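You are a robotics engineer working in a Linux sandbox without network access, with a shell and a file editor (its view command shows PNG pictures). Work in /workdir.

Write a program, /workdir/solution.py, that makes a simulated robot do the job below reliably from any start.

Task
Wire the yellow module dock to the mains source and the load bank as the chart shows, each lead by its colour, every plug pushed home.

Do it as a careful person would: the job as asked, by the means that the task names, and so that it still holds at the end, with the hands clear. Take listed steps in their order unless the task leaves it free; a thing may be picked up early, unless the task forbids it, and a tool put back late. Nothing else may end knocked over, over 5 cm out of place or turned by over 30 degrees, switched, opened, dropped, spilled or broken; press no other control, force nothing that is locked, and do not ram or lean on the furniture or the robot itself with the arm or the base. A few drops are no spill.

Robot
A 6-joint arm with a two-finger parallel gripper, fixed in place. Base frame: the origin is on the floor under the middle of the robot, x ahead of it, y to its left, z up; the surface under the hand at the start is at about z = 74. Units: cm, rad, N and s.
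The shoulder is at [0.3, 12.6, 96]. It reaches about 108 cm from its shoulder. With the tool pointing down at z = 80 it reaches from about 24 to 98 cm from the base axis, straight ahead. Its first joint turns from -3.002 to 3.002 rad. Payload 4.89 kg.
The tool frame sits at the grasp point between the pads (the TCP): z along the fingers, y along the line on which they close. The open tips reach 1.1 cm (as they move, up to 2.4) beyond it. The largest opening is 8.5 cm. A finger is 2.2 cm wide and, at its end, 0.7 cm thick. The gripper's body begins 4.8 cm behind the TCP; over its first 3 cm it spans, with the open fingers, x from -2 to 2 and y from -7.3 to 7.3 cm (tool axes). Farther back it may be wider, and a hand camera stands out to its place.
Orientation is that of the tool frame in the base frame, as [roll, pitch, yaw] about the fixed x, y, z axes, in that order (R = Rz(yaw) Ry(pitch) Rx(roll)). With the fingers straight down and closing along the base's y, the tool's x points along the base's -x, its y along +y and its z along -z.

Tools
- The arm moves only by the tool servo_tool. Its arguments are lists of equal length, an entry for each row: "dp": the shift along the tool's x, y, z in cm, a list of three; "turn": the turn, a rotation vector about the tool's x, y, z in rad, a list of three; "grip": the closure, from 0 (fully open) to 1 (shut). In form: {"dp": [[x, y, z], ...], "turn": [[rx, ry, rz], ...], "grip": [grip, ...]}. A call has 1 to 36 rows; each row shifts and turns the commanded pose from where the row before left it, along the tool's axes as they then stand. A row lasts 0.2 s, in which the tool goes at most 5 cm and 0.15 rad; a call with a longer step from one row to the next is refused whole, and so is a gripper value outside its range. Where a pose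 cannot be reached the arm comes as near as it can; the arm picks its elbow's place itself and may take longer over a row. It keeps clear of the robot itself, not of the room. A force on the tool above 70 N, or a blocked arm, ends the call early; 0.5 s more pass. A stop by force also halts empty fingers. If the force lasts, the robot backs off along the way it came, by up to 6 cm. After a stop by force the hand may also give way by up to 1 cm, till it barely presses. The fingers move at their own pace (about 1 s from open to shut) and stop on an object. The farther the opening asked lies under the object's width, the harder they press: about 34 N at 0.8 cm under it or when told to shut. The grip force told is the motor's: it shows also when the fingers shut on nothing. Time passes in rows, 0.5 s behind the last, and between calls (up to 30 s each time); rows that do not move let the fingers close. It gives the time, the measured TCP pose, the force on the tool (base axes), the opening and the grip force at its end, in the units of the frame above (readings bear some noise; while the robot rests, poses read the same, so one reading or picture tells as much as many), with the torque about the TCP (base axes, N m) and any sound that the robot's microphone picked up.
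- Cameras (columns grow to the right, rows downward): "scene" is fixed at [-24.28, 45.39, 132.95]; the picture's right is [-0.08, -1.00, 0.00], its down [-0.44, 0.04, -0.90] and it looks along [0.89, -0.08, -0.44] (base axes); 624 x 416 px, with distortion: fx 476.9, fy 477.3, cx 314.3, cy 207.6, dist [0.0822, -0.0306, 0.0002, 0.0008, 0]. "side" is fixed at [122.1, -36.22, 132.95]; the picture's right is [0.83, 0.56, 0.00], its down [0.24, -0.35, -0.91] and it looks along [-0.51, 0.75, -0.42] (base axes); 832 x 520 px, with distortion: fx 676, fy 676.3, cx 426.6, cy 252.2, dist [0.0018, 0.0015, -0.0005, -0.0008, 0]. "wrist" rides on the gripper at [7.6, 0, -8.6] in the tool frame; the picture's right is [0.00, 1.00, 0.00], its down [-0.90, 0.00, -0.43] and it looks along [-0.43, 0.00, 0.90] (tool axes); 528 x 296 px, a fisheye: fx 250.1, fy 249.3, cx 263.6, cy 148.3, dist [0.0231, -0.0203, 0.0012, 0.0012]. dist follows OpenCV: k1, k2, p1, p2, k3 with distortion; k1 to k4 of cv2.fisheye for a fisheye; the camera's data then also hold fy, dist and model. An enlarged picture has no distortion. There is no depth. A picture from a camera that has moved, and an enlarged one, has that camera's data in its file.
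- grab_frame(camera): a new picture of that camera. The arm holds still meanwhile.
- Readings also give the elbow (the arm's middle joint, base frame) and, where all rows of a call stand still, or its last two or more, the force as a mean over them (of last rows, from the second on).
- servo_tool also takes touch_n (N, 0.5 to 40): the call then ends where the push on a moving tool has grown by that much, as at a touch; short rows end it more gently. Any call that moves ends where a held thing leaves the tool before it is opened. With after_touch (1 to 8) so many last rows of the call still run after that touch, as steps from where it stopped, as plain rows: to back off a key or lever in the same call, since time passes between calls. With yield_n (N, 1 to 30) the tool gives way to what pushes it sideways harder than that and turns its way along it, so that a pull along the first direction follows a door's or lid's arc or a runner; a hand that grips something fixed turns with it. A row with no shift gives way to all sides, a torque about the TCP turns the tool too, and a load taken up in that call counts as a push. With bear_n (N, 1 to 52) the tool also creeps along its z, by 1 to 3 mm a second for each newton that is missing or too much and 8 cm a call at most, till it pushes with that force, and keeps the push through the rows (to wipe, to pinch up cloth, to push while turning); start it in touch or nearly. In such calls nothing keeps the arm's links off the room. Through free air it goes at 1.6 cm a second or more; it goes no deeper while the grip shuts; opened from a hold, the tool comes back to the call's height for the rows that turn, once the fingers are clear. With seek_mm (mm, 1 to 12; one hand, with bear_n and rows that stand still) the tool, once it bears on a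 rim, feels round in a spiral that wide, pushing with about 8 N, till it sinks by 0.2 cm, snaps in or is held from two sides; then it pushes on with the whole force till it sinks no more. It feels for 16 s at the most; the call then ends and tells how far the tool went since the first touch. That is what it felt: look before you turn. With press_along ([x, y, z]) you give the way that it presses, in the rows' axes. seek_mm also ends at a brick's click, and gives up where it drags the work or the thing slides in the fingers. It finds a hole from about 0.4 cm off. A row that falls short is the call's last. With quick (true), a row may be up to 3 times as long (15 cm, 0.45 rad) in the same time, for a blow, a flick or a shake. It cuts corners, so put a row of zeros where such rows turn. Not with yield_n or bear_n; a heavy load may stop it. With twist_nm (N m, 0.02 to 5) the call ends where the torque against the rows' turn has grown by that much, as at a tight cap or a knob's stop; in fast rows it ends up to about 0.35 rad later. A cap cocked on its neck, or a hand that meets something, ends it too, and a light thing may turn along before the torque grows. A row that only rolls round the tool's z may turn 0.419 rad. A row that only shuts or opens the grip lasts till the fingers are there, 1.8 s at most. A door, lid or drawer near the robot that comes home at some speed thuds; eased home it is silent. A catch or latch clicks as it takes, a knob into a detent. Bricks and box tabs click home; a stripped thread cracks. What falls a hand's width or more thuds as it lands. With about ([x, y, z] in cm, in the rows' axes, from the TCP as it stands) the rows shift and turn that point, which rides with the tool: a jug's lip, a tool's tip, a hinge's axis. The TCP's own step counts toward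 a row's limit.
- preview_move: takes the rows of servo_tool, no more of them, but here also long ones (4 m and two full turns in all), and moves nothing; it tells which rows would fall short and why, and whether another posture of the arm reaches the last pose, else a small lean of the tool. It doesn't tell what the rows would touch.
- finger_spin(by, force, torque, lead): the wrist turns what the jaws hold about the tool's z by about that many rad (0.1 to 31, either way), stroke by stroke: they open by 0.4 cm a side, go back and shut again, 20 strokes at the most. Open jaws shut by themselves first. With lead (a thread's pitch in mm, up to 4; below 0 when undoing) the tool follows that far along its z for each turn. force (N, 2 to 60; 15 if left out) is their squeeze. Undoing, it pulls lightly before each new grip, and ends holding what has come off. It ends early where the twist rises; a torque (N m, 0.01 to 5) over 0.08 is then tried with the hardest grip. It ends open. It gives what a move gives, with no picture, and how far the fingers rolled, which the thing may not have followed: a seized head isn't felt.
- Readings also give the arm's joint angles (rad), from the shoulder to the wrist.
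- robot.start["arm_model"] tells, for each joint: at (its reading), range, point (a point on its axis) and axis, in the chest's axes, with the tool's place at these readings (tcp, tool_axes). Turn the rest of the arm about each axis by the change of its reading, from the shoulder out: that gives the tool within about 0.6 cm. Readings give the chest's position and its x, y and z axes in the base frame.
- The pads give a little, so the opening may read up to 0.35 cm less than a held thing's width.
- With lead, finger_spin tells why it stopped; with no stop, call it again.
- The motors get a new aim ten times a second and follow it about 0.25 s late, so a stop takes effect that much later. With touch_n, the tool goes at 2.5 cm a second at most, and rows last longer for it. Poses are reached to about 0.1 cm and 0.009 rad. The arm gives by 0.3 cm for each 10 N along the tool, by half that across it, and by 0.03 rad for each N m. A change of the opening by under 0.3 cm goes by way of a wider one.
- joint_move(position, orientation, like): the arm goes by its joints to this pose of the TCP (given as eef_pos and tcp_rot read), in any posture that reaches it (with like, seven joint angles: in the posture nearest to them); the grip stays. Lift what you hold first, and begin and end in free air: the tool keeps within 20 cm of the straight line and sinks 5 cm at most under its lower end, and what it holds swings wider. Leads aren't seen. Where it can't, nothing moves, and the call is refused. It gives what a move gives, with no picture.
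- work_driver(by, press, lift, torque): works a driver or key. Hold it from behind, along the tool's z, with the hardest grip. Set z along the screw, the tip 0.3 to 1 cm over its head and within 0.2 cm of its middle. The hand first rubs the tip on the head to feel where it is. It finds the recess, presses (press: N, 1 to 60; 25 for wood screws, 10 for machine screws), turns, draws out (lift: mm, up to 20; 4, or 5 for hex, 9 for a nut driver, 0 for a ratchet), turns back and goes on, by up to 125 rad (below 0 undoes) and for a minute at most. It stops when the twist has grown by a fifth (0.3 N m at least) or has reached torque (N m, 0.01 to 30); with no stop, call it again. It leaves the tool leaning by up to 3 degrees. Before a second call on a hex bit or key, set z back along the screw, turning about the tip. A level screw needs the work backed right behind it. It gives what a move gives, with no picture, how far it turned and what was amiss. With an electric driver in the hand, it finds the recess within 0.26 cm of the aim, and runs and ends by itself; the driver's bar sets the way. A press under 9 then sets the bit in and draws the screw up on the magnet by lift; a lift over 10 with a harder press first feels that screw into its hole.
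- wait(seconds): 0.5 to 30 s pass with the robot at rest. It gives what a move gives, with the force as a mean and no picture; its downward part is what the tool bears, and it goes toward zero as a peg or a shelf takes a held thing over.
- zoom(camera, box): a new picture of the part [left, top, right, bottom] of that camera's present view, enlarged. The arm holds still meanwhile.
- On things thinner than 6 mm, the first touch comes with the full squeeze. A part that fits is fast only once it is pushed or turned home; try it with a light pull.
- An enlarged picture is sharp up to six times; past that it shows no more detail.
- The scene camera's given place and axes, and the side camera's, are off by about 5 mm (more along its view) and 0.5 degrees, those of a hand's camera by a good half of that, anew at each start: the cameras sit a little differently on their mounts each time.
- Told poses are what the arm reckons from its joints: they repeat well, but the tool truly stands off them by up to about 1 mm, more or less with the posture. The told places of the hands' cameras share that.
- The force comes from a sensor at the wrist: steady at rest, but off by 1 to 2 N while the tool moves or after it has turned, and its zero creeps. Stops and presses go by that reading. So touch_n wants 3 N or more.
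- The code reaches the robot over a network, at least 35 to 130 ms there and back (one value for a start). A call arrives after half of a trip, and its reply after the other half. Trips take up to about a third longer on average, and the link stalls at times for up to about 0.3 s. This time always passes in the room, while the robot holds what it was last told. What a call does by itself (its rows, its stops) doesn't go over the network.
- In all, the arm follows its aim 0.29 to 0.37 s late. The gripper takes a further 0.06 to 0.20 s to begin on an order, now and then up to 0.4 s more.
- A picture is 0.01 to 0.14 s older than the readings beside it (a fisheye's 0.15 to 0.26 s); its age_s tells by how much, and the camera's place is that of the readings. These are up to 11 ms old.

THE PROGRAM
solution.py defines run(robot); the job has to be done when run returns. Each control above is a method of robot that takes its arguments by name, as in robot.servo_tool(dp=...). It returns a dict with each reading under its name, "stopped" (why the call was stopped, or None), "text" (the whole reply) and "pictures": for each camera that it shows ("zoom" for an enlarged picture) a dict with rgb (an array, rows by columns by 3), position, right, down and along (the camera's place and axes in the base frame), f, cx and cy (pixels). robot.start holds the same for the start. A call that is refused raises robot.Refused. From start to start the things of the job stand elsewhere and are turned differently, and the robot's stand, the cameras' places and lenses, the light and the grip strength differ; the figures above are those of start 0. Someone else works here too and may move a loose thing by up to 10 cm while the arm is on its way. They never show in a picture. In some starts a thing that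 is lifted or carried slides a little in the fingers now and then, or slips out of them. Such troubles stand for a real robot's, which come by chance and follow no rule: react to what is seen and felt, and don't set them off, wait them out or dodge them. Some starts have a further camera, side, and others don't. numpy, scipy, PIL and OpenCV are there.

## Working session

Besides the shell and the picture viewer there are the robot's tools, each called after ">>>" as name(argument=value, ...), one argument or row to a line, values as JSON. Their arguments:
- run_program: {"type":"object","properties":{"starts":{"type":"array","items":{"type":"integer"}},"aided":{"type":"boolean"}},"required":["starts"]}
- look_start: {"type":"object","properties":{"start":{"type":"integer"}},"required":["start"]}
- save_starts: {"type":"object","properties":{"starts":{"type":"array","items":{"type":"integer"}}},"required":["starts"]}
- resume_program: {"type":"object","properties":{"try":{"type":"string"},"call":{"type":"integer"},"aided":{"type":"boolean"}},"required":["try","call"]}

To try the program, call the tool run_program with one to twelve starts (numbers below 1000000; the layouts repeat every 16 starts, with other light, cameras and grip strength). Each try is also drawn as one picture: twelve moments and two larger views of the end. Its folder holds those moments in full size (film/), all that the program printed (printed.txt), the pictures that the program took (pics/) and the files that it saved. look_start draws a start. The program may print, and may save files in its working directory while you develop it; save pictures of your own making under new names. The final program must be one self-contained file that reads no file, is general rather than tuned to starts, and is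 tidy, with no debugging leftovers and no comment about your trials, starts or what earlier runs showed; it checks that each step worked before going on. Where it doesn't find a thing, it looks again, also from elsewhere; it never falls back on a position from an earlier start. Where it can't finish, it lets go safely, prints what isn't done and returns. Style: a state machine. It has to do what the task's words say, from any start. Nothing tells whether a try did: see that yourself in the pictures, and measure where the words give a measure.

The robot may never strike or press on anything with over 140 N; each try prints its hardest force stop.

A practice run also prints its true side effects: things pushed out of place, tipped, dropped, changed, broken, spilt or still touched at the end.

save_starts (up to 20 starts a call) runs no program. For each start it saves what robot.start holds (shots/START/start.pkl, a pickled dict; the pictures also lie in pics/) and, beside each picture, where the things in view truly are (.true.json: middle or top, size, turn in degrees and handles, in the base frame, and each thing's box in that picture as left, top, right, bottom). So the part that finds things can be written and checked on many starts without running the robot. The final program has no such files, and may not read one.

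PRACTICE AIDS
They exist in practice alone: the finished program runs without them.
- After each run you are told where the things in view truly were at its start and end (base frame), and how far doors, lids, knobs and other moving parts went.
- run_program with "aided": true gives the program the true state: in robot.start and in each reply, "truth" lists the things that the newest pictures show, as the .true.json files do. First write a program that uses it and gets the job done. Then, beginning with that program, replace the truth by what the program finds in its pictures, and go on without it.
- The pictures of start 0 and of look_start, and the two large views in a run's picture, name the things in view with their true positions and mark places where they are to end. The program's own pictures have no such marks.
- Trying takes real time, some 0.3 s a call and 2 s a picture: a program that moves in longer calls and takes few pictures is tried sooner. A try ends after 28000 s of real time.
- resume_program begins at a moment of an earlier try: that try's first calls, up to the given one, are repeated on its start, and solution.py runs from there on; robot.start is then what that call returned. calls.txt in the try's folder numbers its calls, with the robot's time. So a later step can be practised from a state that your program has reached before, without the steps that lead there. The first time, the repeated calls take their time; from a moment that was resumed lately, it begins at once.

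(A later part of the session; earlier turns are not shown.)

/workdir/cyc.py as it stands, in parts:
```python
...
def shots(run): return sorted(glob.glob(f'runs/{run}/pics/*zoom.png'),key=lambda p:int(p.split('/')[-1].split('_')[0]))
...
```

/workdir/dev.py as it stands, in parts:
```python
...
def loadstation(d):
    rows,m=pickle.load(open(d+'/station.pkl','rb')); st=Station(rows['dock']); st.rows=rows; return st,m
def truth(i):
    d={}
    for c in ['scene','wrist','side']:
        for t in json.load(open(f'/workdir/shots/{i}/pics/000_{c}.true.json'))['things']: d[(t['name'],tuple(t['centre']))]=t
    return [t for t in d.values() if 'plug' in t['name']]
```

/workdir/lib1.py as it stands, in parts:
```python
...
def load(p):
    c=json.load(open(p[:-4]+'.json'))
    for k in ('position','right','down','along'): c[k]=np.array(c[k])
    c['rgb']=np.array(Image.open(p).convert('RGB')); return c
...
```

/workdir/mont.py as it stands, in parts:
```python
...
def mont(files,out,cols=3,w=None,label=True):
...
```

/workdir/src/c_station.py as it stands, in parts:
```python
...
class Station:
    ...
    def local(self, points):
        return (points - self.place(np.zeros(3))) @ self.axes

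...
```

```bash
cd /workdir && cat src/f_job.py; cat src/dbg.py build.py summ.py cyc.py dev.py mont.py x1.py
```

```text
# ---------------------------------------------------------------- the job

# The chart: each lead's two sockets, the one away from the dock first.
WIRING = {"yellow": [("source", "U"), ("dock", "U")],
          "red": [("source", "W"), ("dock", "W")],
          "green": [("source", "V"), ("dock", "V")],
          "brown": [("load", "+"), ("dock", "+")],
          "blue": [("load", "-"), ("dock", "-")]}
# Views of the socket rows: row, turn from straight on, lean, distance.
SURVEY_VIEWS = [("dock", 0.0, 0.6, 27), ("dock", 0.6, 0.2, 29), ("source", 0.5, 0.2, 24), ("source", -0.4, 0.4, 24),
                ("dock", -0.6, 0.2, 29), ("load", -0.6, 0.25, 24), ("load", 0.3, 0.45, 24)]
# Where to look for the plugs of the source's leads (mirrored for the load's), in station coordinates.
SEARCH_PLACES = [(-11, -13, 0), (-32, -13, 0), (11, -13, 0), (-18, -30, 0), (-11, -5, 0)]
# Offsets (to the right, up) at which the pin feels for the hole.
POKES = [(0, 0), (0, -0.4), (0, 0.4), (0, -0.8), (0, 0.8), (0.35, 0.2), (-0.35, 0.2), (0.35, -0.2), (-0.35, -0.2)]
SHUT, LOOSE = 0.0, 3.0      # openings
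TRAVEL_HEIGHT, CARRY_HEIGHT = 23.0, 17.0
HOME_WITHIN = 0.25
TRIES_PER_LEAD = 14


class State(Enum):
    SURVEY = auto()     # find the sockets
    CHOOSE = auto()     # find the loose plugs and pick the next one
    INSPECT = auto()    # look at it closely and plan the grasp
    GRASP = auto()
    SET_DOWN = auto()   # lay it where it can be taken better
    CARRY = auto()      # bring it before its socket and see how it lies in the fingers
    ENTER = auto()      # feel the pin into the hole
    PUSH = auto()       # push it home, let go and look
    REGRIP = auto()     # take hold of a plug that is in its socket but not home
    CHECK = auto()      # look at all the sockets once more
    FINISH = auto()


class Job:
    def __init__(self, robot):
        self.robot, self.arm = robot, Arm(robot)
        self.random = np.random.default_rng(1)
        self.station = None
        self.fitted = {}                # socket -> colour of the plug in it
        self.proud = {}                 # socket -> how far its plug stands out
        self.tries, self.misses, self.pushes = Counter(), Counter(), Counter()
        self.checks, self.roll = 0, 0.0
        self.colour = self.socket = self.plug = self.grasp = self.held = None
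        self.overview = []

    def run(self):
        state = State.SURVEY
        while state is not State.FINISH:
            log("=====" if state is State.CHOOSE else "--", state.name, self.colour, self.socket)  # dbg
            state = getattr(self, "on_" + state.name.lower())()
        self.on_finish()

    # ------------------------------------------------------------ moving and looking

    def travel(self, position, angles, opening=None):
        """Go somewhere over the top of everything on the bench."""
        arm, height = self.arm, BENCH_ABOUT + TRAVEL_HEIGHT
        up, over = np.r_[arm.aim[:2], max(arm.aim[2], height)], np.r_[position[:2], max(position[2], height)]
        return arm.follow([(up, arm.angles), (over, angles), (position, angles)], opening=opening)

    def look(self, point, angles, distance, half, slope=0.25):
        """A picture of a point, from the nearest pose to the wanted one that is in reach."""
        for ease in (0.0, 0.25, 0.5, 0.75, 1.0):
            for lean in (0.0, 0.15):
                eased = np.array(angles) + ease * np.array([0, -0.15 - angles[1], 0]) + [0, 0, lean]
                position = self.arm.viewpoint(point, eased, distance - 3 * ease, slope)
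                position[2] = max(position[2], BENCH_ABOUT + TRAVEL_HEIGHT - 1)
                if self.arm.kinematics.reaches(position, eased):
                    self.travel(position, eased)
                    return self.arm.picture(point, half)
        log("unreachable view", point, angles)  # dbg
        return None

    def look_around(self, point, half, distance):
        sides = [(0.35, -0.1), (0.0, 0.42), (-0.35, -0.1)]
        views = [self.look(point, [self.station.heading, roll, lean], distance, half)
                 for roll, lean in (sides if self.arm.angles[1] >= 0 else sides[::-1])]
        return [view for view in views if view]

    def back_out(self, opening, distance=16.0):
        """Let go and draw the hand back along the fingers."""
        self.arm.grip(opening)
        self.arm.move(self.arm.position - self.arm.axes[:, 2] * distance)

    def is_loose(self, points):
        """Whether a loose plug could have its middle at these points."""
        local = self.station.local(points)
        free = (local[..., 1] < 4) & (np.min([box_distance(local, box) for box in FURNITURE], 0) > 0.0)
        for socket in self.fitted:
            free &= np.linalg.norm(points - self.station.socket(socket) + self.station.inward(socket) * 3, axis=-1) > 3.0
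        return free

    def open_sockets(self, colour):
        return [socket for socket in WIRING[colour] if socket not in self.fitted]

    def holding(self):
        return 2 * BODY_RADIUS - 0.3 < self.arm.width < 2 * BODY_RADIUS + 0.15

    # ------------------------------------------------------------ finding the sockets

    def sight_row(self, row, turn, lean, distance):
        """Look at a row of sockets and refit the station; tells how many sockets showed."""
        station = self.station
        known = any(seen == row for _, seen, _ in station.sightings)
        if not known and row != "dock":
            station.expect(row)
        pose = station.rows[row]
        half = max(map(abs, ROWS[row].values())) + (4 if known else 8)
        view = self.look(pose[:3], [pose[3] + turn, 0, lean], distance, half, 0.05)
        found = find_row(view, pose, ROWS[row], 2 if known else 6) if view else {}
        if len(found) >= (1 if known else max(2, len(ROWS[row]) - 2)) or (found and row != "dock" and station.agrees(view, row, found)):
            station.sightings.append((view, row, found))
            self.arm.mount, misfit = station.adjust(self.arm.mount)
            log("row", row, list(found), station.rows[row], "misfit %.3f" % misfit)  # dbg
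            return len(found)
        return 0

    def dock_guesses(self):
        """Rough poses of the dock: from the fixed cameras first, then from a sweep with the wrist camera."""
        for camera in ("scene", "side"):
            if camera in self.robot.start["pictures"]:
                yield find_dock(View(self.robot.start["pictures"][camera]))
        for heading in (0.6, 0.0, 1.2, -0.6, -1.2):
            self.travel(direction(heading) * 50 + UP * (BENCH_ABOUT + 42), [heading, 0, 0.1])
            for camera in ("wrist", "scene"):
                yield find_dock(View(self.robot.grab_frame(camera=camera)["pictures"][camera]))

    def on_survey(self):
        for pose, fit in self.dock_guesses():
            if fit > 0.4:
                self.station, self.arm.mount = Station(pose), np.zeros(6)
                if self.sight_row("dock", 0.0, 0.1, 34) or self.sight_row("dock", 0.2, 0.35, 38):
                    break
        else:
            self.station = None
            return State.FINISH
        for view in SURVEY_VIEWS:
            self.sight_row(*view)
        for row in ROWS:
            for turn, lean in [(0.0, 0.55), (-0.3, 0.1), (0.4, 0.3), (-0.7, 0.5)]:
                if self.station.times_seen(row) < 2:
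                    self.sight_row(row, turn, lean, 26)
        log("station", self.station.rows, self.arm.mount)  # dbg
        save("station", (self.station.rows, self.arm.mount))  # dbg
        return State.CHOOSE

    # ------------------------------------------------------------ choosing and taking a plug

    def pending(self):
        """The leads still to be worked on, on one side of the dock at a time."""
        leads = [colour for colour, sockets in WIRING.items() if self.open_sockets(colour)
                 and self.tries[colour] < TRIES_PER_LEAD and self.station.times_seen(sockets[0][0])]
        leads.sort(key=lambda colour: self.misses[colour] // 3)
        return [colour for colour in leads if WIRING[colour][0][0] == WIRING[leads[0]][0][0]]

    def on_choose(self):
        leads, station, kinematics = self.pending(), self.station, self.arm.kinematics
        if not leads:
            return State.CHECK
        mirror, room = [1 if WIRING[leads[0]][0][0] == "source" else -1, 1, 1], Room(station, self.fitted)
        for place in SEARCH_PLACES:
            self.overview, options = self.look_around(station.place(np.multiply(place, mirror)), 23, 40), []
            for colour in leads:
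                for plug in find_plugs(self.overview, colour, station.bench, self.is_loose)[:len(self.open_sockets(colour))]:
                    grasp = plan_grasp(plug, room, kinematics)
                    log("plug", colour, station.local(plug.middle), plug.axis @ station.axes, "fit %.2f" % plug.fit, grasp and (round(grasp.cost, 2), grasp.firm))  # dbg
                    if grasp:
                        cost = (grasp.cost - 0.2 * station.local(plug.middle)[1] + 6 * (1 - plug.fit)
                                + 1.0 * self.misses[colour] + 6 * len(self.open_sockets(colour)))
                        options.append((cost, colour, plug))
            if options:
                break
        else:
            self.tries.update(dict.fromkeys(leads, 5))
            self.misses.update(dict.fromkeys(leads, 3))
            return State.CHOOSE
        options.sort(key=lambda option: option[0])
        _, self.colour, self.plug = options[0]
        later = Room(station, list(self.fitted) + self.open_sockets(self.colour)[:1])
        for _, colour, plug in options[1:]:
            if len(self.open_sockets(colour)) == 2 and colour != self.colour and not plan_grasp(plug, later, kinematics):
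                self.colour, self.plug = colour, plug       # it would be out of reach afterwards
                break
        self.socket = self.open_sockets(self.colour)[0]
        self.tries[self.colour] += 1
        return State.INSPECT

    def missed(self):
        self.misses[self.colour] += 1
        return State.CHOOSE

    def on_inspect(self):
        station = self.station
        views = self.look_around(self.plug.middle, 11, 35)
        plugs = [plug for plug in find_plugs(views, self.colour, station.bench, self.is_loose) if plug.fit > 0.6] if views else []
        if not plugs:
            return self.missed()
        self.plug = min(plugs, key=lambda plug: np.linalg.norm(plug.middle - self.plug.middle) - 10 * plug.fit)
        room = Room(station, self.fitted, cloud_round_plug(views, station, self.colour, self.plug))
        spread = 0.3 * min(self.misses[self.colour], 3)
        self.grasp = plan_grasp(self.plug, room, self.arm.kinematics, lambda count: spread * self.random.random(count))
        log("close", station.local(self.plug.middle), self.plug.axis @ station.axes, "fit %.2f" % self.plug.fit, self.grasp and (self.grasp.angles, self.grasp.opening, round(self.grasp.cost, 2), self.grasp.firm))  # dbg
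        return State.GRASP if self.grasp else self.missed()

    def on_grasp(self):
        arm, grasp = self.arm, self.grasp
        way = tool_axes(grasp.angles)[:, 2]
        self.travel(grasp.position - way * 20, grasp.angles, grasp.opening)
        if not arm.move(grasp.position - way * 8) or not arm.move(grasp.position - way * 4, grasp.angles, touch_n=10):
            self.back_out(grasp.opening)
            return self.missed()
        plug = plug_nearby(arm.picture(self.plug.middle, 5.5, fingers_hide=False), self.colour, self.plug)
        log("hover", (plug.middle - self.plug.middle) @ plug_frame(plug.axis), "%.2f fit %.2f" % (wrap(bearing(plug.axis) - bearing(self.plug.axis)), plug.fit))  # dbg
        if plug.fit < 0.55 * self.plug.fit:
            self.back_out(grasp.opening)
            return self.missed()
        position = grasp.position + plug.middle - self.plug.middle
        arm.move(position - way * 1.8, grasp.angles, touch_n=6, rest=1)
        if not arm.stopped:
            arm.move(position, grasp.angles, touch_n=5, step=0.4)
        if (position - arm.position) @ way > (0.3 if grasp.firm else 0.5):
            self.back_out(grasp.opening)
            return self.missed()
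        arm.grip(SHUT)
        self.plug = plug
        self.held = Plug(arm.axes.T @ (plug.middle - arm.position) * [1, 0, 1], unit(arm.axes.T @ plug.axis * [1, 0, 1]), 1.0)
        if grasp.firm and self.holding():
            return State.CARRY
        if arm.width > 0.35:
            return State.SET_DOWN
        self.back_out(grasp.opening)
        return self.missed()

    def on_set_down(self):
        arm, station = self.arm, self.station
        plug = Plug(arm.position + arm.axes @ self.held.middle, arm.axes @ self.held.axis, 1.0)
        around = station.place([station.local(plug.middle)[0], -15, 0])
        others = {lead: None for lead in HUES if lead != self.colour}
        room = Room(station, self.fitted, cable_cloud(self.overview, station, around, 10.0, 1.0, others))
        level = arm.angles * [1, 1, 0] + [0, 0, np.clip(np.arcsin(self.held.axis[2]), -0.45, 0.55)]

        def pose(middle, turn):
            angles = level + [turn, 0, 0]
            position = middle - tool_axes(angles) @ self.held.middle
            position[2] += max(0, station.bench + 0.2 - lowest(position[None], tool_axes(angles)[None], 2.6)[0])
            return position, angles

        position, angles = pose(*plan_place(plug, room, lambda middle, turn: arm.kinematics.reaches(*pose(middle, turn))))
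        log("place", station.local(position), angles)  # dbg
        clear = arm.position + UP * 1.0 - station.axes[:, 1] * np.clip(station.local(plug.middle)[1] + 8, 0, 5)
        if arm.follow([(clear, arm.angles), (position + UP * 2.0, angles)], step=1.0, turn=0.06):
            arm.move(position, angles, touch_n=4, step=0.5)
        self.back_out(max(arm.width + 1.0, 2.4))
        return State.CHOOSE

    # ------------------------------------------------------------ plugging in

    def socket_pose(self, depth, offset=(0, 0)):
        """The tool's pose with the held plug on the socket's axis and its pin that far in."""
        inward = self.station.inward(self.socket)
        tip = self.station.socket(self.socket) + inward * depth + self.station.axes @ [offset[0], 0, offset[1]]
        angles = np.array([bearing(inward), self.roll, np.arcsin(self.held.axis[2])])
        return self.tip_pose(tip, angles)

    def tip_pose(self, tip, angles):
        return tip - tool_axes(angles) @ (self.held.middle + self.held.axis * (BODY / 2 + PIN)), angles

    def depth(self):
        """How far the pin is in the socket, going by the hand's position."""
        tip = self.arm.position + self.arm.axes @ (self.held.middle + self.held.axis * (BODY / 2 + PIN))
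        return (tip - self.station.socket(self.socket)) @ self.station.inward(self.socket)

    def choose_roll(self):
        """Roll the hand about the plug as little as the arm's reach allows."""
        for self.roll in (0.0, -0.12, 0.12, -0.24, 0.24):
            if self.arm.kinematics.reaches(*self.socket_pose(PIN + 1.0)):
                return True
        self.roll = 0.0
        return False

    def on_carry(self):
        arm, station = self.arm, self.station
        self.choose_roll()
        lifted = arm.position - arm.axes[:, 2] * 5
        right, inward, _ = station.local(lifted)
        tip = station.socket(self.socket) - station.inward(self.socket) * 12 + UP * 3
        position, angles = self.tip_pose(tip, self.socket_pose(0)[1] - [0, 0, 0.45])
        arm.follow([(lifted, arm.angles), (station.place([right, min(inward, -10), CARRY_HEIGHT]), arm.angles),
                    (np.r_[position[:2], max(position[2], station.bench + CARRY_HEIGHT)], angles), (position, angles)],
                   step=2.0, turn=0.1)
        if arm.width < 0.35:
            arm.grip(LOOSE)
            return State.CHOOSE
        if arm.stopped or not self.holding():
            return State.SET_DOWN
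        view = arm.picture(arm.position + arm.axes @ [-1.0, 0, 1.6], 4.2, fingers_hide=False)
        self.held = plug_in_hand(view, self.colour, arm, self.held)
        lean = np.arcsin(self.held.axis[2])
        reach = -self.held.middle[0] + BODY / 2
        if self.held.fit < 0.4 or not -0.08 < lean < 0.58 or reach < 1.45 or not self.choose_roll():
            return State.SET_DOWN
        return State.ENTER

    def on_enter(self):
        arm, inward = self.arm, self.station.inward(self.socket)
        position, angles = self.socket_pose(-3.0, (0, 1.0))
        arm.move(position, angles, step=2.0, rest=0)
        for number, offset in enumerate([(0, 0)] + POKES):
            arm.move(*self.socket_pose(-0.7, offset), touch_n=10, step=1.0)
            if not arm.stopped:
                arm.move(*self.socket_pose(-0.5, offset))
                arm.move(*self.socket_pose(1.2, offset), touch_n=10, step=0.2, rest=1)
            depth = self.depth()
            log("poke", offset, "depth %.2f" % depth)  # dbg
            if not self.holding():
                break
            if not arm.stopped or (depth > 0.45 and number):
                return State.PUSH
            if number == 0:
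                # The pin's tip is on the panel, which tells how far along the line of sight it is.
                sight = unit(self.held.middle + self.held.axis * (BODY / 2 + PIN) - CAMERA_AT)
                slide = np.clip(-depth / (inward @ arm.axes @ sight), -1.0, 1.0)
                self.held = self.held._replace(middle=self.held.middle + sight * slide)
            arm.move(arm.position - inward * (1.0 + max(depth, 0)), rest=1)
        arm.move(arm.position - inward * 4)
        self.misses[self.colour] += 1
        return State.SET_DOWN

    def on_push(self):
        arm, inward = self.arm, self.station.inward(self.socket)
        arm.heard = ""
        arm.move(arm.position + inward * (PIN + 0.7 - self.depth()), touch_n=20, step=0.2)
        if not arm.stopped and "snap" not in arm.heard:
            arm.move(arm.position + inward * 0.6, touch_n=12, step=0.15)
        depth, snapped = self.depth(), "snap" in arm.heard
        arm.move(arm.position - inward * 0.4, opening=LOOSE, rest=4)
        arm.move(arm.position + UP * 6 - inward * 0.5)
        socket = self.station.socket(self.socket)
        proud, fit = plug_in_socket([arm.picture(socket - inward * 3, 5.5, fingers_hide=False)], self.colour, socket, inward)
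        log("pushed", self.colour, self.socket, "depth %.2f proud %.2f fit %.2f" % (depth, proud, fit), arm.heard)  # dbg
        self.pushes[self.socket] += 1
        self.proud.pop(self.socket, None)
        if fit < 0.45 and not snapped:
            self.fitted.pop(self.socket, None)
            return self.missed()
        self.fitted[self.socket] = self.colour
        if not snapped and proud > HOME_WITHIN:
            self.proud[self.socket] = proud
            if self.pushes[self.socket] < 4:
                return State.REGRIP
        self.misses[self.colour] = 0
        return State.CHOOSE

    def on_regrip(self):
        arm = self.arm
        self.held = Plug(np.array([-0.5, 0.0, TIPS - 0.5]), direction(np.pi, 0.2), 1.0)
        self.choose_roll()
        position, angles = self.socket_pose(PIN - self.proud[self.socket])
        self.travel(position + UP * 4, angles, LOOSE)
        arm.move(position, angles, touch_n=6, step=0.8)
        arm.grip(SHUT)
        if self.holding():
            return State.PUSH
        self.pushes[self.socket] += 1
        self.back_out(LOOSE, 8.0)
        return State.CHOOSE

    # ------------------------------------------------------------ ending

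    def on_check(self):
        station = self.station
        self.checks += 1
        for row, labels in [("load", "-+"), ("dock", "+-"), ("dock", "UVW"), ("source", "UVW")]:
            sockets = [(row, label) for label in labels if (row, label) in self.fitted]
            if not sockets:
                continue
            middle = np.mean([station.socket(socket) - station.inward(socket) * 3 for socket in sockets], 0)
            views = self.look_around(middle, 9.5, 27)
            for socket in sockets if views else ():
                proud, fit = plug_in_socket(views, self.fitted[socket], station.socket(socket), station.inward(socket))
                log("check", socket, "proud %.2f fit %.2f" % (proud, fit))  # dbg
                self.proud.pop(socket, None)
                if fit < 0.4:
                    del self.fitted[socket]
                elif proud > HOME_WITHIN:
                    self.proud[socket] = proud
        if self.checks > 5:
            return State.FINISH
        for socket in self.proud:
            if self.pushes[socket] < 5:
                self.socket, self.colour = socket, self.fitted[socket]
                return State.REGRIP
        return State.CHOOSE if self.pending() else State.FINISH

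    def on_finish(self):
        if self.station is None:
            print("Not done: the yellow dock was not found, so no lead is wired.")
            return
        self.travel(self.station.place([0, -20, 36]), [self.station.heading, 0, 0], WIDEST)
        faults = [f"the {colour} plug is not {'home ' if socket in self.fitted else ''}in {' '.join(socket)}"
                  for colour, sockets in WIRING.items() for socket in sockets
                  if socket not in self.fitted or socket in self.proud]
        print("Not done: " + "; ".join(faults) + "." if faults else "All ten plugs are home.")


def run(robot):
    Job(robot).run()
LOG = open("log.txt", "w")  # dbg
np.set_printoptions(precision=2, suppress=True, linewidth=220)  # dbg
def log(*a): print(*a, file=LOG, flush=True)  # dbg
def save(name, x): import pickle; pickle.dump(x, open(name + ".pkl", "wb"))  # dbg
import glob,sys
final='final' in sys.argv
src=[open(f).read() for f in sorted(glob.glob('/workdir/src/[a-z]_*.py'))]
src.insert(1,open('/workdir/src/dbg.py').read())
s=''.join(src)
for a in sys.argv[1:]:
    if a.endswith('.py'): s+=open(a).read()
if final: s=''.join(l for l in s.splitlines(True) if not l.rstrip().endswith('# dbg'))
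compile(s,'solution.py','exec')
open('/workdir/solution.py','w').write(s); print(len(s.splitlines()),'lines')
import sys,re,glob
# compact digest of runs: python3 summ.py 012 [full]
for d in sorted(glob.glob(f'runs/{sys.argv[1]}*'),key=lambda d:(d[5:8],int(d.split('start')[1]))):
    L=open(d+'/log.txt').read(); out=[]; segs=L.split('=====')
    print('#',d[5:],open(d+'/printed.txt').read().strip()[-300:],'| cycles',len(segs)-2)
    for k,sg in enumerate(segs[1:],1):
        states=re.findall(r'^-- (\w+)',sg,re.M); pk=re.findall(r'^poke .*depth (\S+)',sg,re.M); ps=re.findall(r'^pushed .*?(depth.*)',sg,re.M)
        normal=states==['INSPECT','GRASP','CARRY','ENTER','PUSH'] and len(pk)==1 and 'snap' in ps[0]
        ck=[c for c in re.findall(r'^check (.*)',sg,re.M) if abs(float(c.split()[-3]))>0.15 or float(c.split()[-1])<0.7]
        if (normal or (states==['CHECK'] and not ck)) and 'full' not in sys.argv: continue
        who=re.findall(r'^-- \w+ (.*)',sg,re.M)
        g=lambda p:' '.join(re.sub(r'\s+',' ',x) for x in re.findall(p,sg,re.M))
        print(f' {k}',who[0].replace("'",'') if who else '','>'.join(s[:3] for s in states),g(r'^close (.*)').replace('array',''),'|hov',g(r'^hover.* (fit.*)'),'|',g(r'^held .*(firm.*)'),'|',' '.join(pk),'|',' ; '.join(ps),ck or '')
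import sys,re,glob
from mont import mont
def cycle(run,k): return open(f'runs/{run}/log.txt').read().split('=====')[k]
def shots(run): return sorted(glob.glob(f'runs/{run}/pics/*zoom.png'),key=lambda p:int(p.split('/')[-1].split('_')[0]))
def cpics(run,k):
    f=shots(run); return [f[int(i)] for i in re.findall(r'^picture (\d+)',cycle(run,k),re.M) if int(i)<len(f)]
if __name__=='__main__':
    run=sys.argv[1]; frm=sys.argv[2]
    for k in sys.argv[3:]:
        t=cycle(run,int(k)); t=t[t.find(frm):] if frm in t else t
        print('cycle',k); print('\n'.join(re.sub(r' +',' ',l).replace('stopped in row','STOP')[:175] for l in t.splitlines() if not l.startswith('picture')))
import glob,json,pickle,os,sys,time
from PIL import Image
from mont import mont
def log(*a): pass
def save(*a): pass
for f in sorted(glob.glob('/workdir/src/[a-z]_*.py')): exec(open(f).read())
np.set_printoptions(precision=2,suppress=True,linewidth=200)
def loadview(p,mount=None,hide=True):
    c=json.load(open(p[:-4]+'.json')); c['rgb']=np.array(Image.open(p).convert('RGB')); v=View(c)
    if mount is not None:
        v.correct(mount)
        if hide: v.free_rows=int(np.clip(v.centre[1]+FINGERS_FROM*v.f[1],1,v.size[1]))
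    return v
def loadstation(d):
    rows,m=pickle.load(open(d+'/station.pkl','rb')); st=Station(rows['dock']); st.rows=rows; return st,m
def truth(i):
    d={}
    for c in ['scene','wrist','side']:
        for t in json.load(open(f'/workdir/shots/{i}/pics/000_{c}.true.json'))['things']: d[(t['name'],tuple(t['centre']))]=t
    return [t for t in d.values() if 'plug' in t['name']]
import sys,numpy as np,cv2
from PIL import Image
def mont(files,out,cols=3,w=None,label=True):
    ims=[]
    for f in files:
        i=np.array(Image.open(f).convert('RGB')) if isinstance(f,str) else f.copy()
        if w: i=cv2.resize(i,(w,int(i.shape[0]*w/i.shape[1])),interpolation=cv2.INTER_AREA)
        if label and isinstance(f,str): cv2.putText(i,f.split('/')[-1][:-4],(3,14),0,0.45,(255,0,255),1)
        ims.append(i)
    H=max(i.shape[0] for i in ims);W=max(i.shape[1] for i in ims)
    rows=(len(ims)+cols-1)//cols
    o=np.zeros((rows*H,cols*W,3),np.uint8)
    for k,i in enumerate(ims): o[k//cols*H:k//cols*H+i.shape[0],k%cols*W:k%cols*W+i.shape[1]]=i
    Image.fromarray(o).save(out)
if __name__=='__main__':
    mont(sys.argv[4:],sys.argv[1],int(sys.argv[2]),int(sys.argv[3]) or None)

def resume(robot, run, start):
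    import pickle
    s0 = pickle.load(open(f'/workdir/shots/{start%16}/start.pkl', 'rb'))
    class R:
        Refused = robot.Refused
        def __getattr__(self, k): return getattr(robot, k)
    r = R(); r.start = dict(s0); r.start.update({k: v for k, v in robot.start.items() if k not in ('pictures', 'chest position')})
    job = Job(r)
    rows, m = pickle.load(open(f'/workdir/runs/{run}/station.pkl', 'rb'))
    job.station = Station(rows['dock']); job.station.rows = rows; job.arm.mount = m
    return job
```

```bash
cd /workdir && ls runs/012_start4 && python3 summ.py 012 | cut -c1-330 | head -60; sed -n 318,348p runs/012_start4/log.txt | cut -c1-230
```

```text
calls.txt
film
film.png
log.txt
pics
printed.txt
solution.py
station.pkl
# 012_start0 All ten plugs are home. | cycles 10
# 012_start1 All ten plugs are home. | cycles 12
 7 brown (load, +) INS>GRA>CAR [ 8.34 -6.7 0.75] [-0.84 0.55 0.01] fit 1.00 (([1.78, 0. , 0.21]), 3.2, 0.01, True) |hov fit 1.00 |  |  |  
 10 blue (load, -) INS>GRA>CAR>ENT>PUS>REG>PUS [ 0.07 -21.96 0.76] [-0.95 -0.32 0.01] fit 1.00 (([2.68, 0. , 0.21]), 3.2, 0.0, True) |hov fit 1.00 | firm [-0.65 -0. 2. ] 0.19 0.68 slipped [-0.63 0.01 2.02] 0.16 0.76 | -0.10 0.01 -0.04 0.98 | depth 1.45 proud 0.59 fit 1.00  ; depth 1.96 proud -0.00 fit 1.00 snap 
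 11 blue (dock, -) INS>GRA>CAR [ 0.72 -26.41 0.82] [-0.99 -0.15 0.02] fit 1.00 (([2.51, 0. , 0.22]), 3.2, 0.0, True) |hov fit 1.00 |  |  |  
# 012_start2 All ten plugs are home. | cycles 15
 2 red (dock, W) INS>GRA [-0.29 -3.42 0.72] [ 0.99 -0.13 0.01] fit 1.00 (([-0.91, 0.4 , -0.14]), 2.1, 3.68, False) |hov fit 1.00 |  |  |  
 3 red (dock, W) INS>GRA [-0.23 -2.93 0.68] [ 1. -0.03 0.01] fit 0.99 (([-0.81, 0.5 , 0.01]), 2.1, 4.01, False) |hov fit 1.00 |  |  |  
 4 red (dock, W) INS>GRA [-0.2 -2.61 0.67] [1. 0.03 0.01] fit 0.99 (([-0.74, 0.5 , 0.01]), 2.1, 4.16, False) |hov fit 1.00 |  |  |  
 5 red (dock, W) INS>GRA [-0.21 -2.33 0.71] [1. 0.08 0.01] fit 0.98 (([-0.7 , 0.5 , 0.01]), 2.1, 4.62, False) |hov fit 1.00 |  |  |  
 7 yellow (dock, U) INS>GRA>SET [-10.73 -5.38 0.78] [ 0.99 0.16 -0. ] fit 1.00 (([-0.63, 0.3 , -0. ]), 2.1, 3.72, False) |hov fit 1.00 |  |  |  
# 012_start3 All ten plugs are home. | cycles 11
 7 brown (load, +) INS>GRA>CAR>ENT>PUS [12.72 -7.83 0.86] [-0.96 0.3 -0. ] fit 1.00 (([2.06, 0. , 0.2 ]), 3.2, 0.0, True) |hov fit 1.00 | firm [-0.48 0.03 1.97] 0.20 0.67 slipped [-0.45 0.03 2.01] 0.16 0.66 | -0.19 1.19 | depth 2.01 proud -0.00 fit 1.00 snap 
 9 blue (load, -) INS>GRA>CAR>SET [ 13.63 -23.1 0.82] [-0.94 -0.35 0.01] fit 1.00 (([ 2.72, -0.06, 0.11]), 3.2, 0.1, True) |hov fit 1.00 | firm [-0.6 0. 2.01] 0.10 0.39 slipped [-0.55 -0.02 2. ] 0.10 0.43 |  |  
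# 012_start4 Not done: the blue plug is not in load -; the blue plug is not in dock -. | cycles 29
 3 green (source, V) INS>GRA>CAR [-10.83 -21.54 0.72] [ 0.98 -0.18 0.01] fit 1.00 (([-0.96, 0. , 0.31]), 3.2, 0.63, True) |hov fit 0.97 |  |  |  
 4 green (source, V) INS>GRA>CAR [-11.49 -21.97 0.76] [ 0.97 -0.25 0.01] fit 1.00 (([-1.04, 0.06, 0.21]), 2.4, 0.49, True) |hov fit 1.00 |  |  |  
 5 yellow (source, U) INS>GRA>SET [-8.22 -5.34 0.77] [ 0.99 -0.12 0.06] fit 0.90 (([-0.89, 0.3 , -0.09]), 2.1, 2.51, False) |hov fit 1.00 |  |  |  
 7 green (dock, V) INS>GRA>CAR>ENT>PUS [-12.31 -28.12 0.76] [ 0.95 -0.32 0.01] fit 1.00 (([-1.11, 0. , 0.21]), 3.2, 0.0, True) |hov fit 1.00 | firm [-0.43 -0.18 2.01] 0.20 0.54 slipped [-0.39 -0.18 2. ] 0.15 0.63 | 0.09 1.11 | depth 1.99 proud -0.00 fit 1.00 snap 
 8 yellow (source, U) INS>GRA>SET [-8.13 -5.43 0.74] [ 0.99 -0.1 0.04] fit 0.83 (([-0.87, 0.3 , 0.34]), 2.1, 3.71, False) |hov fit 1.00 |  |  |  
 10 yellow (dock, U) INS>GRA>SET [-6.71 -4.14 0.74] [0.76 0.65 0.02] fit 0.86 (([-0.08, 0. , 0.62]), 2.8, 2.53, False) |hov fit 0.89 |  |  |  
 14 blue (load, -) INS>GRA>CAR [ 11.53 -17.82 0.74] [-0.85 -0.52 0.01] fit 1.00 (([2.9 , 0. , 0.01]), 3.2, 0.26, True) |hov fit 1.00 |  |  |  
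 15 blue (load, -) INS>GRA>CAR [ 9.27 -20.57 0.75] [-0.77 -0.64 0.01] fit 1.00 (([3.05, 0. , 0.21]), 2.4, 0.2, True) |hov fit 1.00 |  |  |  
 16 blue (load, -) INS>GRA [ 10.11 -21.21 0.77] [-0.72 -0.69 0.01] fit 1.00 (([3.12, 0.06, 0.11]), 3.2, 1.11, True) |hov fit 1.00 |  |  |  
 17 blue (load, -) INS>GRA [ 10.11 -21.19 0.76] [-0.72 -0.69 0.01] fit 1.00 (([3.12, 0.06, 0.11]), 3.2, 1.17, True) |hov fit 1.00 |  |  |  
 18 blue (load, -) INS>GRA [ 10.1 -21.2 0.81] [-0.72 -0.69 0.01] fit 1.00 (([3.12, 0.06, 0.21]), 2.4, 1.27, True) |hov fit 1.00 |  |  |  
 19 blue (load, -) INS>GRA [ 10.09 -21.2 0.77] [-0.72 -0.69 0.01] fit 1.00 (([3.12, 0.06, 0.21]), 2.4, 1.02, True) |hov fit 1.00 |  |  |  
 20 blue (load, -) INS>GRA [ 10.11 -21.2 0.8 ] [-0.72 -0.69 0.01] fit 1.00 (([3.12, 0.06, 0.21]), 3.2, 1.23, True) |hov fit 1.00 |  |  |  
 21 blue (load, -) INS>GRA [ 10.1 -21.19 0.76] [-0.72 -0.69 0.01] fit 1.00 (([3.12, 0.06, 0.21]), 2.4, 1.38, True) |hov fit 1.00 |  |  |  
 22 blue (load, -) INS>GRA [ 10.1 -21.2 0.8] [-0.72 -0.69 0.01] fit 1.00 (([3.12, 0.06, 0.21]), 3.2, 1.47, True) |hov fit 1.00 |  |  |  
 23 blue (load, -) INS>GRA [ 10.1 -21.21 0.8 ] [-0.72 -0.69 0.01] fit 1.00 (([3.12, 0.06, 0.21]), 2.4, 1.23, True) |hov fit 1.00 |  |  |  
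 24 blue (load, -) INS>GRA [ 10.1 -21.19 0.79] [-0.72 -0.69 0.01] fit 1.00 (([3.12, 0.06, 0.21]), 3.2, 1.35, True) |hov fit 1.00 |  |  |  
 25 blue (load, -) INS>GRA [ 10.1 -21.2 0.78] [-0.72 -0.69 0.01] fit 1.00 (([3.12, 0.06, 0.21]), 3.2, 1.46, True) |hov fit 1.00 |  |  |  
 26 blue (load, -) INS>GRA [ 10.11 -21.19 0.76] [-0.72 -0.69 0.01] fit 1.00 (([3.12, 0.06, 0.11]), 2.4, 1.29, True) |hov fit 1.00 |  |  |  
 27 blue (load, -) INS>GRA [ 10.09 -21.19 0.78] [-0.72 -0.69 0.01] fit 1.00 (([3.12, 0.06, 0.21]), 3.2, 1.18, True) |hov fit 1.00 |  |  |  
 28 blue (load, -) CHE>REG>PUS  |hov  |  |  | depth 1.96 proud 0.07 fit 1.00  ["('dock', 'V') proud -0.10 fit 0.00", "('source', 'V') proud 0.42 fit 1.00"]
# 012_start5 All ten plugs are home. | cycles 10
picture 69
move 415.0 [68.52 41.27 98.63] [ 0.79  0.35 -0.1 ] err [-0.   -0.12 -0.1 ] F [-0.86  0.69  0.71] w 2.96 snap 
picture 70
close [-8.13 -5.43  0.74] [ 0.99 -0.1   0.04] fit 0.83 (array([-0.87,  0.3 ,  0.34]), 2.1, 3.71, False)
-- GRASP yellow ('source', 'U')
move 423.0 [50.69 46.54 95.11] [-0.87  0.3   0.34] err [-0.05 -0.03 -0.06] F [2.59 2.14 2.63] w 2.04 snap 
move 424.7 [55.84 45.63 84.31] [-0.87  0.3   0.34] err [ 0.05 -0.04 -0.  ] F [2.87 2.33 2.37] w 2.04 snap 
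move 427.4 [57.56 45.32 80.71] [-0.87  0.3   0.34] err [-0.06 -0.02  0.02] F [ 0.08  0.14 -0.39] w 2.04 snap 
picture 71
hover [-0.06 -0.09  0.  ] -0.00 fit 1.00
move 429.2 [58.4  45.14 78.73] [-0.87  0.3   0.34] err [-0.01  0.03 -0.  ] F [ 0.1 -0.1  0.7] w 2.04 snap 
move 431.3 [59.17 45.01 77.11] [-0.87  0.3   0.34] err [ 0.06 -0.01  0.02] F [-0.02 -0.02  0.11] w 2.04 snap 
move 432.8 [59.23 45.   77.13] [-0.87  0.3   0.34] err [0. 0. 0.] F [-0.14 -0.03  0.13] w 1.45 snap 
-- SET_DOWN yellow ('source', 'U')
place [-10.25 -11.77   3.27] [-0.57  0.3   0.3 ]
move 436.2 [54.1  42.22 79.28] [-0.57  0.3   0.3 ] err [ 0.04 -0.01 -0.04] F [-0.01  0.48 -0.89] w 1.45 snap 
move 438.0 [54.1  42.22 77.28] [-0.57  0.3   0.3 ] err [-0.02 -0.    0.05] F [0.17 0.1  0.47] w 1.45 snap 
move 439.7 [54.08 42.22 77.33] [-0.56  0.29  0.3 ] err [-0.01  0.    0.  ] F [0.15 0.27 0.55] w 2.45 snap 
move 441.8 [47.56 41.06 91.9 ] [-0.56  0.29  0.3 ] err [ 0.42  0.14 -0.45] F [ 14.15  10.69 -11.8 ] w 2.31 snap 
===== CHOOSE yellow ('source', 'U')
move 444.0 [ 61.99  36.4  102.62] [ 0.79  0.35 -0.1 ] err [-13.17   5.88  -8.53] F [ 14.6  13.9 -18.5] w 2.36 snap stopped in row 4: the force on the tool passed its
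picture 72
move 446.3 [ 43.65  32.82 101.77] [0.79 0.   0.42] err [ 5.28  9.89 -7.  ] F [  9.1  16.2 -18.6] w 1.96 snap stopped in row 4: the force on the tool passed its
picture 73
move 449.9 [ 47.2   51.16 102.62] [ 0.79 -0.35 -0.1 ] err [-0.16 -0.66 -3.59] F [ 10.96   5.59 -69.72] w 2.19 snap stopped in row 15: the force on the tool passed it
picture 74
plug yellow [-7.92 -1.58  0.98] [ 1.    0.07 -0.01] fit 0.80 (3.9, False)
plug yellow [-10.   -11.1    0.61] [ 0.99  0.16 -0.02] fit 0.74 (0.02, True)
-- INSPECT yellow ('source', 'U')
move 455.2 [50.82 50.95 98.56] [ 0.79 -0.35 -0.1 ] err [-0.13  0.12  1.04] F [-3.33  0.81 -8.  ] w 2.36 snappop 
picture 75
```

```bash
cd /workdir && python3 -c "
from cyc import *
f=shots('012_start4')
mont([f[i] for i in (68,69,70,71,72,73,74,75,76)],'pics/m.png',3,520)
"; sed -n 348,356p runs/012_start4/log.txt | cut -c1-200
```

```text
picture 75
move 458.0 [47.75 35.51 98.32] [0.79 0.   0.42] err [ 0.24 -0.04  0.08] F [-2.2  -1.56 -1.63] w 2.4 snappopthud 
picture 76
move 460.8 [63.19 38.59 98.56] [ 0.79  0.35 -0.1 ] err [-0.04 -0.09 -0.04] F [-3.15 -1.49 -1.42] w 2.4 snappopthud 
picture 77
close [-10.   -11.12   0.72] [0.99 0.15 0.02] fit 0.89 (array([-0.64,  0.  ,  0.32]), 3.2, 0.55, True)
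-- GRASP yellow ('source', 'U')
move 466.7 [48.69 47.   95.67] [-0.64  0.    0.32] err [0.01 0.04 0.  ] F [ 0.22 -0.56  0.08] w 3.2 snappopthud 
move 468.5 [51.76 44.72 84.29] [-0.64  0.    0.32] err [0.03 0.01 0.02] F [ 0.22 -0.66  0.02] w 3.2 snappopthud 
```

View /workdir/pics/m.png

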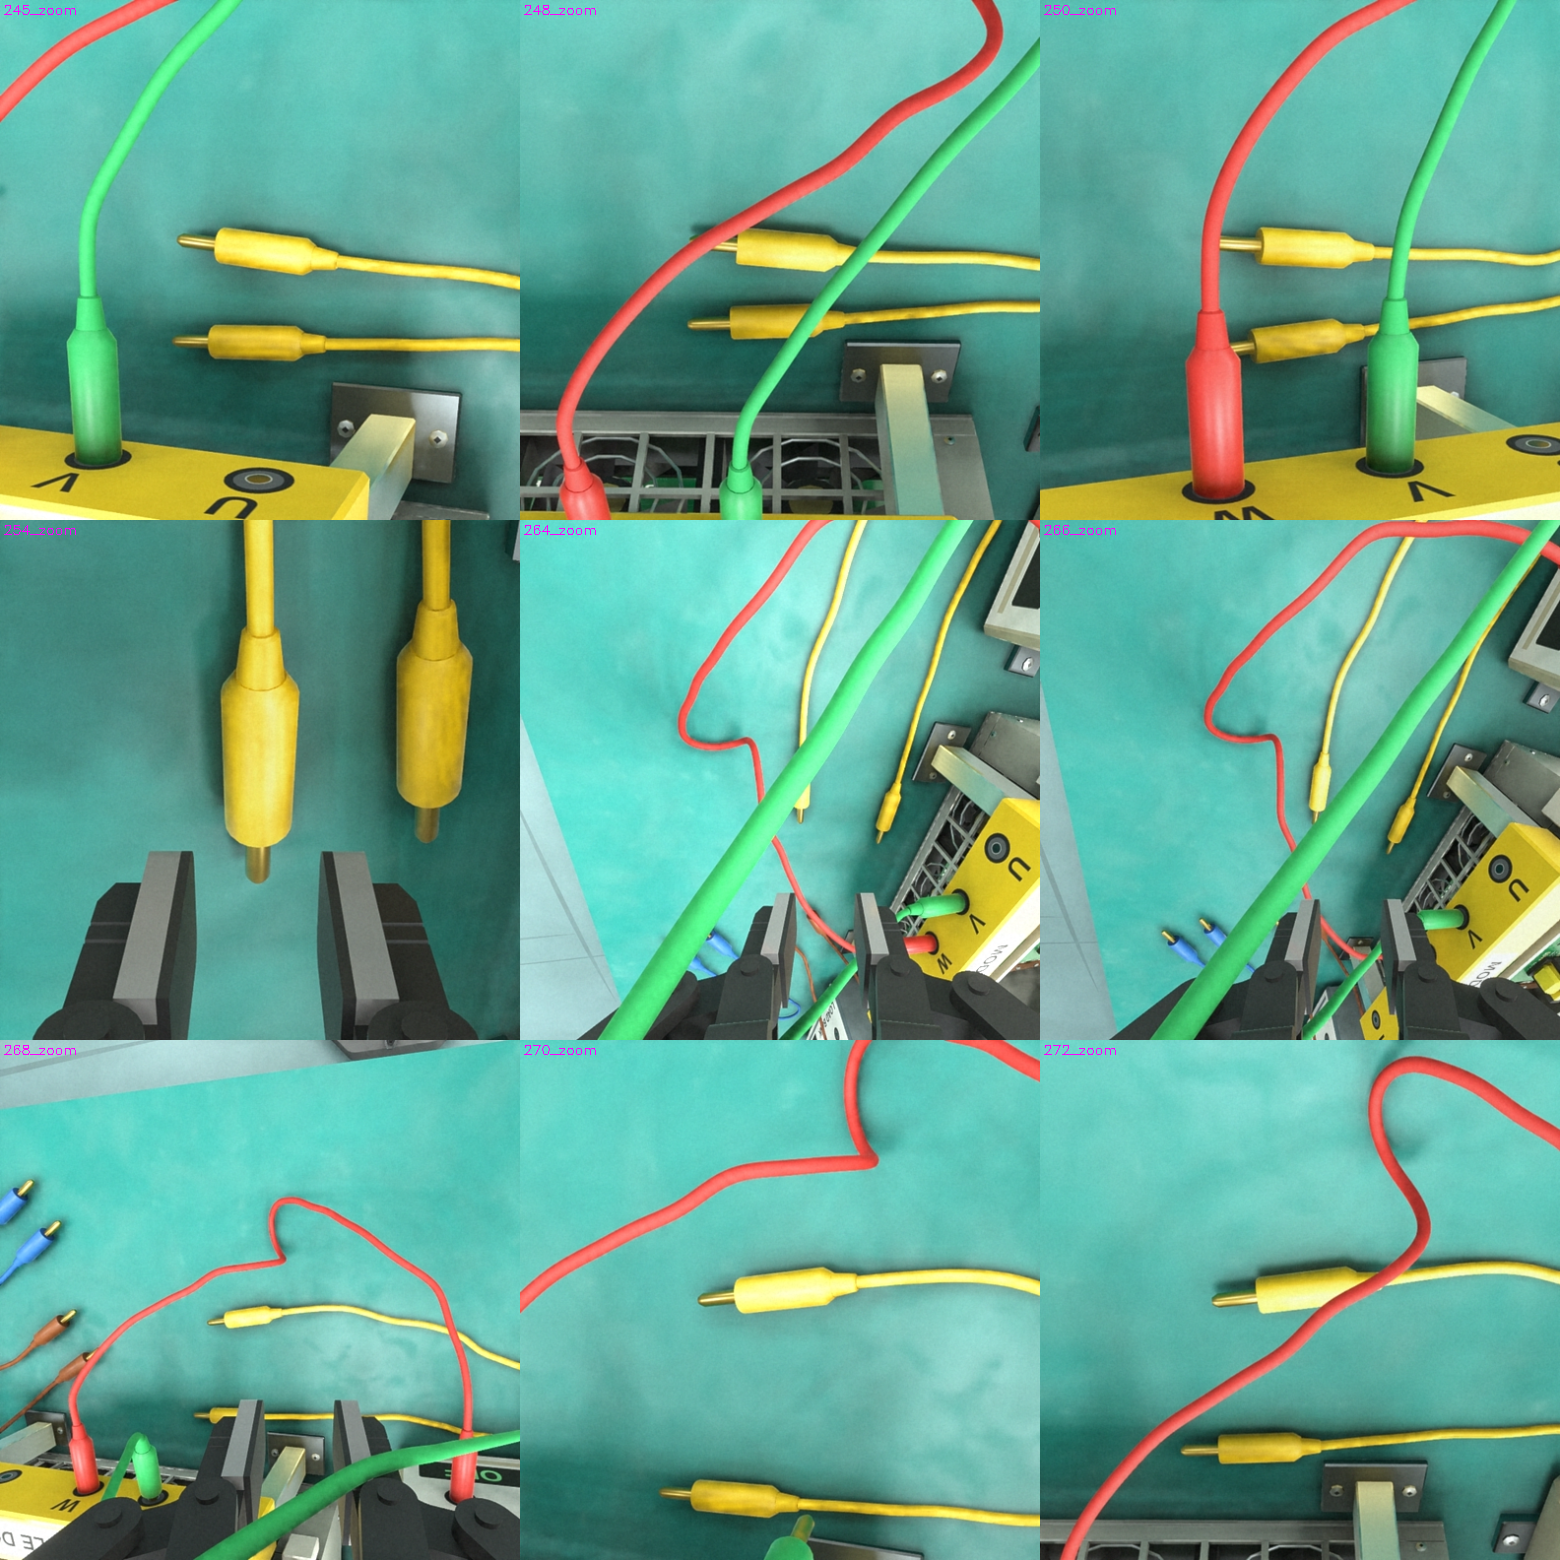

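```bash
cd /workdir && cat > t13.py <<'E'
from dev import *
import matplotlib
E
python3 -c "import matplotlib" ; ls shots; ls runs | head -80; python3 - <<'E'
import sys; sys.path.insert(0,'/workdir')
from dev import *
import json
t=json.load(open('/workdir/shots/0/pics/000_scene.true.json'))
for x in t['things']: print(x['name'],x.get('centre'),x.get('size'))
E
```

```text
0
1
10
11
12
13
14
15
2
3
4
5
6
7
8
9
002_start0
003_start0
004_start0
005_start0
005_start1
005_start10
005_start12
005_start13
005_start8
006_start0
007_start6
008_start11
008_start14
008_start15
008_start2
008_start3
008_start4
008_start5
008_start7
008_start9
009_start0
010_start0
010_start1
010_start2
010_start3
011_start0
012_start0
012_start1
012_start2
012_start3
012_start4
012_start5
yellow power lead [42.4, 56.1, 74.3] None
yellow test plug [52.5, 42.9, 74.7] [1.5, 1.5, 7.2]
yellow test plug [55.6, 46.2, 74.7] [1.5, 1.5, 7.2]
green power lead [35.2, 38.4, 74.3] None
green test plug [43.9, 24.0, 74.7] [1.5, 1.5, 7.2]
green test plug [47.3, 26.7, 74.7] [1.5, 1.5, 7.2]
red power lead [39.0, 41.5, 74.7] None
red test plug [49.9, 29.4, 74.7] [1.5, 1.5, 7.2]
red test plug [53.7, 33.3, 74.7] [1.5, 1.5, 7.2]
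brown power lead [77.7, 15.7, 74.3] None
brown test plug [63.7, 25.2, 74.7] [1.5, 1.5, 7.2]
brown test plug [66.6, 28.1, 74.7] [1.5, 1.5, 7.2]
blue power lead [76.3, 11.5, 74.5] None
blue test plug [60.3, 15.8, 74.7] [1.5, 1.5, 7.2]
blue test plug [61.3, 19.5, 74.7] [1.5, 1.5, 7.2]Traceback (most recent call last):
  File "<string>", line 1, in <module>
    import matplotlib
ModuleNotFoundError: No module named 'matplotlib'
```

```bash
cd /workdir && cat > t13.py <<'E'
from dev import *
# top view of each layout (station frame) from the first overview pictures / fixed cameras
runs={}
for d in sorted(glob.glob('runs/0*')):
    if os.path.exists(d+'/station.pkl'): runs[int(d.split('start')[1])%16]=d
tiles=[]
for i in range(16):
    try: st,m=loadstation(runs[i])
    except Exception as e: print(i,runs.get(i),e); continue
    ps=truth(i)
    print(i,'hd %.2f'%st.heading,st.rows['dock'][:2].round(0),' '.join('%s(%.0f,%.0f)'%(p['name'][:3],*st.local(np.array(p['centre']))[:2]) for p in sorted(ps,key=lambda p:(p['name'][:2] in('br','bl'),-st.local(np.array(p['centre']))[1]))))
E
python3 t13.py
```

```text
0 hd 0.79 [66. 40.] yel(-12,-3) yel(-12,-8) red(-4,-13) red(-4,-19) gre(-4,-23) gre(-4,-27) bro(9,-8) bro(9,-12) blu(11,-18) blu(13,-21)
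1 hd 0.79 [62. 44.] yel(-9,-4) yel(-11,-8) red(-1,-9) red(-1,-13) gre(-11,-21) gre(-12,-25) bro(11,-3) bro(8,-7) blu(-0,-22) blu(1,-26)
2 hd 0.79 [66. 47.] yel(-11,-2) red(0,-4) yel(-10,-6) red(-1,-8) gre(-20,-20) gre(-18,-24) bro(15,-7) bro(14,-11) blu(1,-14) blu(3,-18)
3 hd 0.79 [73. 47.] yel(0,-5) yel(0,-10) red(-1,-17) red(1,-21) gre(-11,-21) gre(-12,-25) bro(12,-8) bro(11,-11) blu(12,-21) blu(15,-25)
4 hd 0.79 [70. 43.] yel(-8,-1) yel(-9,-6) red(0,-16) red(-2,-20) gre(-11,-21) gre(-12,-26) bro(9,-6) bro(11,-10) blu(11,-18) blu(13,-22)
5 hd 0.78 [66. 40.] yel(-3,-4) yel(-2,-8) red(-5,-13) red(-3,-17) gre(-17,-21) gre(-16,-25) bro(12,-4) bro(13,-8) blu(13,-18) blu(12,-23)
6 None 6
7 hd 0.79 [69. 43.] yel(-4,-3) yel(-6,-7) red(-0,-15) red(-0,-20) gre(-10,-21) gre(-10,-25) bro(14,-4) bro(12,-8) blu(13,-20) blu(15,-24)
8 None 8
9 hd 0.79 [66. 33.] yel(-5,-5) yel(-6,-9) red(-10,-12) red(-10,-16) gre(0,-18) gre(0,-23) bro(16,-1) bro(16,-5) blu(5,-10) blu(3,-14)
10 None 10
11 hd 0.79 [70. 51.] yel(-6,-1) yel(-6,-6) red(1,-12) red(-1,-16) gre(-2,-22) gre(-1,-26) bro(11,-5) bro(13,-9) blu(18,-17) blu(19,-21)
12 None 12
13 None 13
14 hd 0.79 [63. 51.] yel(-2,-3) yel(1,-6) red(-14,-9) red(-14,-14) gre(-8,-21) gre(-8,-25) bro(15,-7) bro(17,-10) blu(12,-19) blu(12,-23)
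15 hd 0.79 [73. 40.] yel(-13,-3) yel(-12,-7) red(-0,-11) red(0,-15) gre(-12,-22) gre(-11,-26) bro(18,-3) bro(17,-7) blu(11,-17) blu(13,-20)
```

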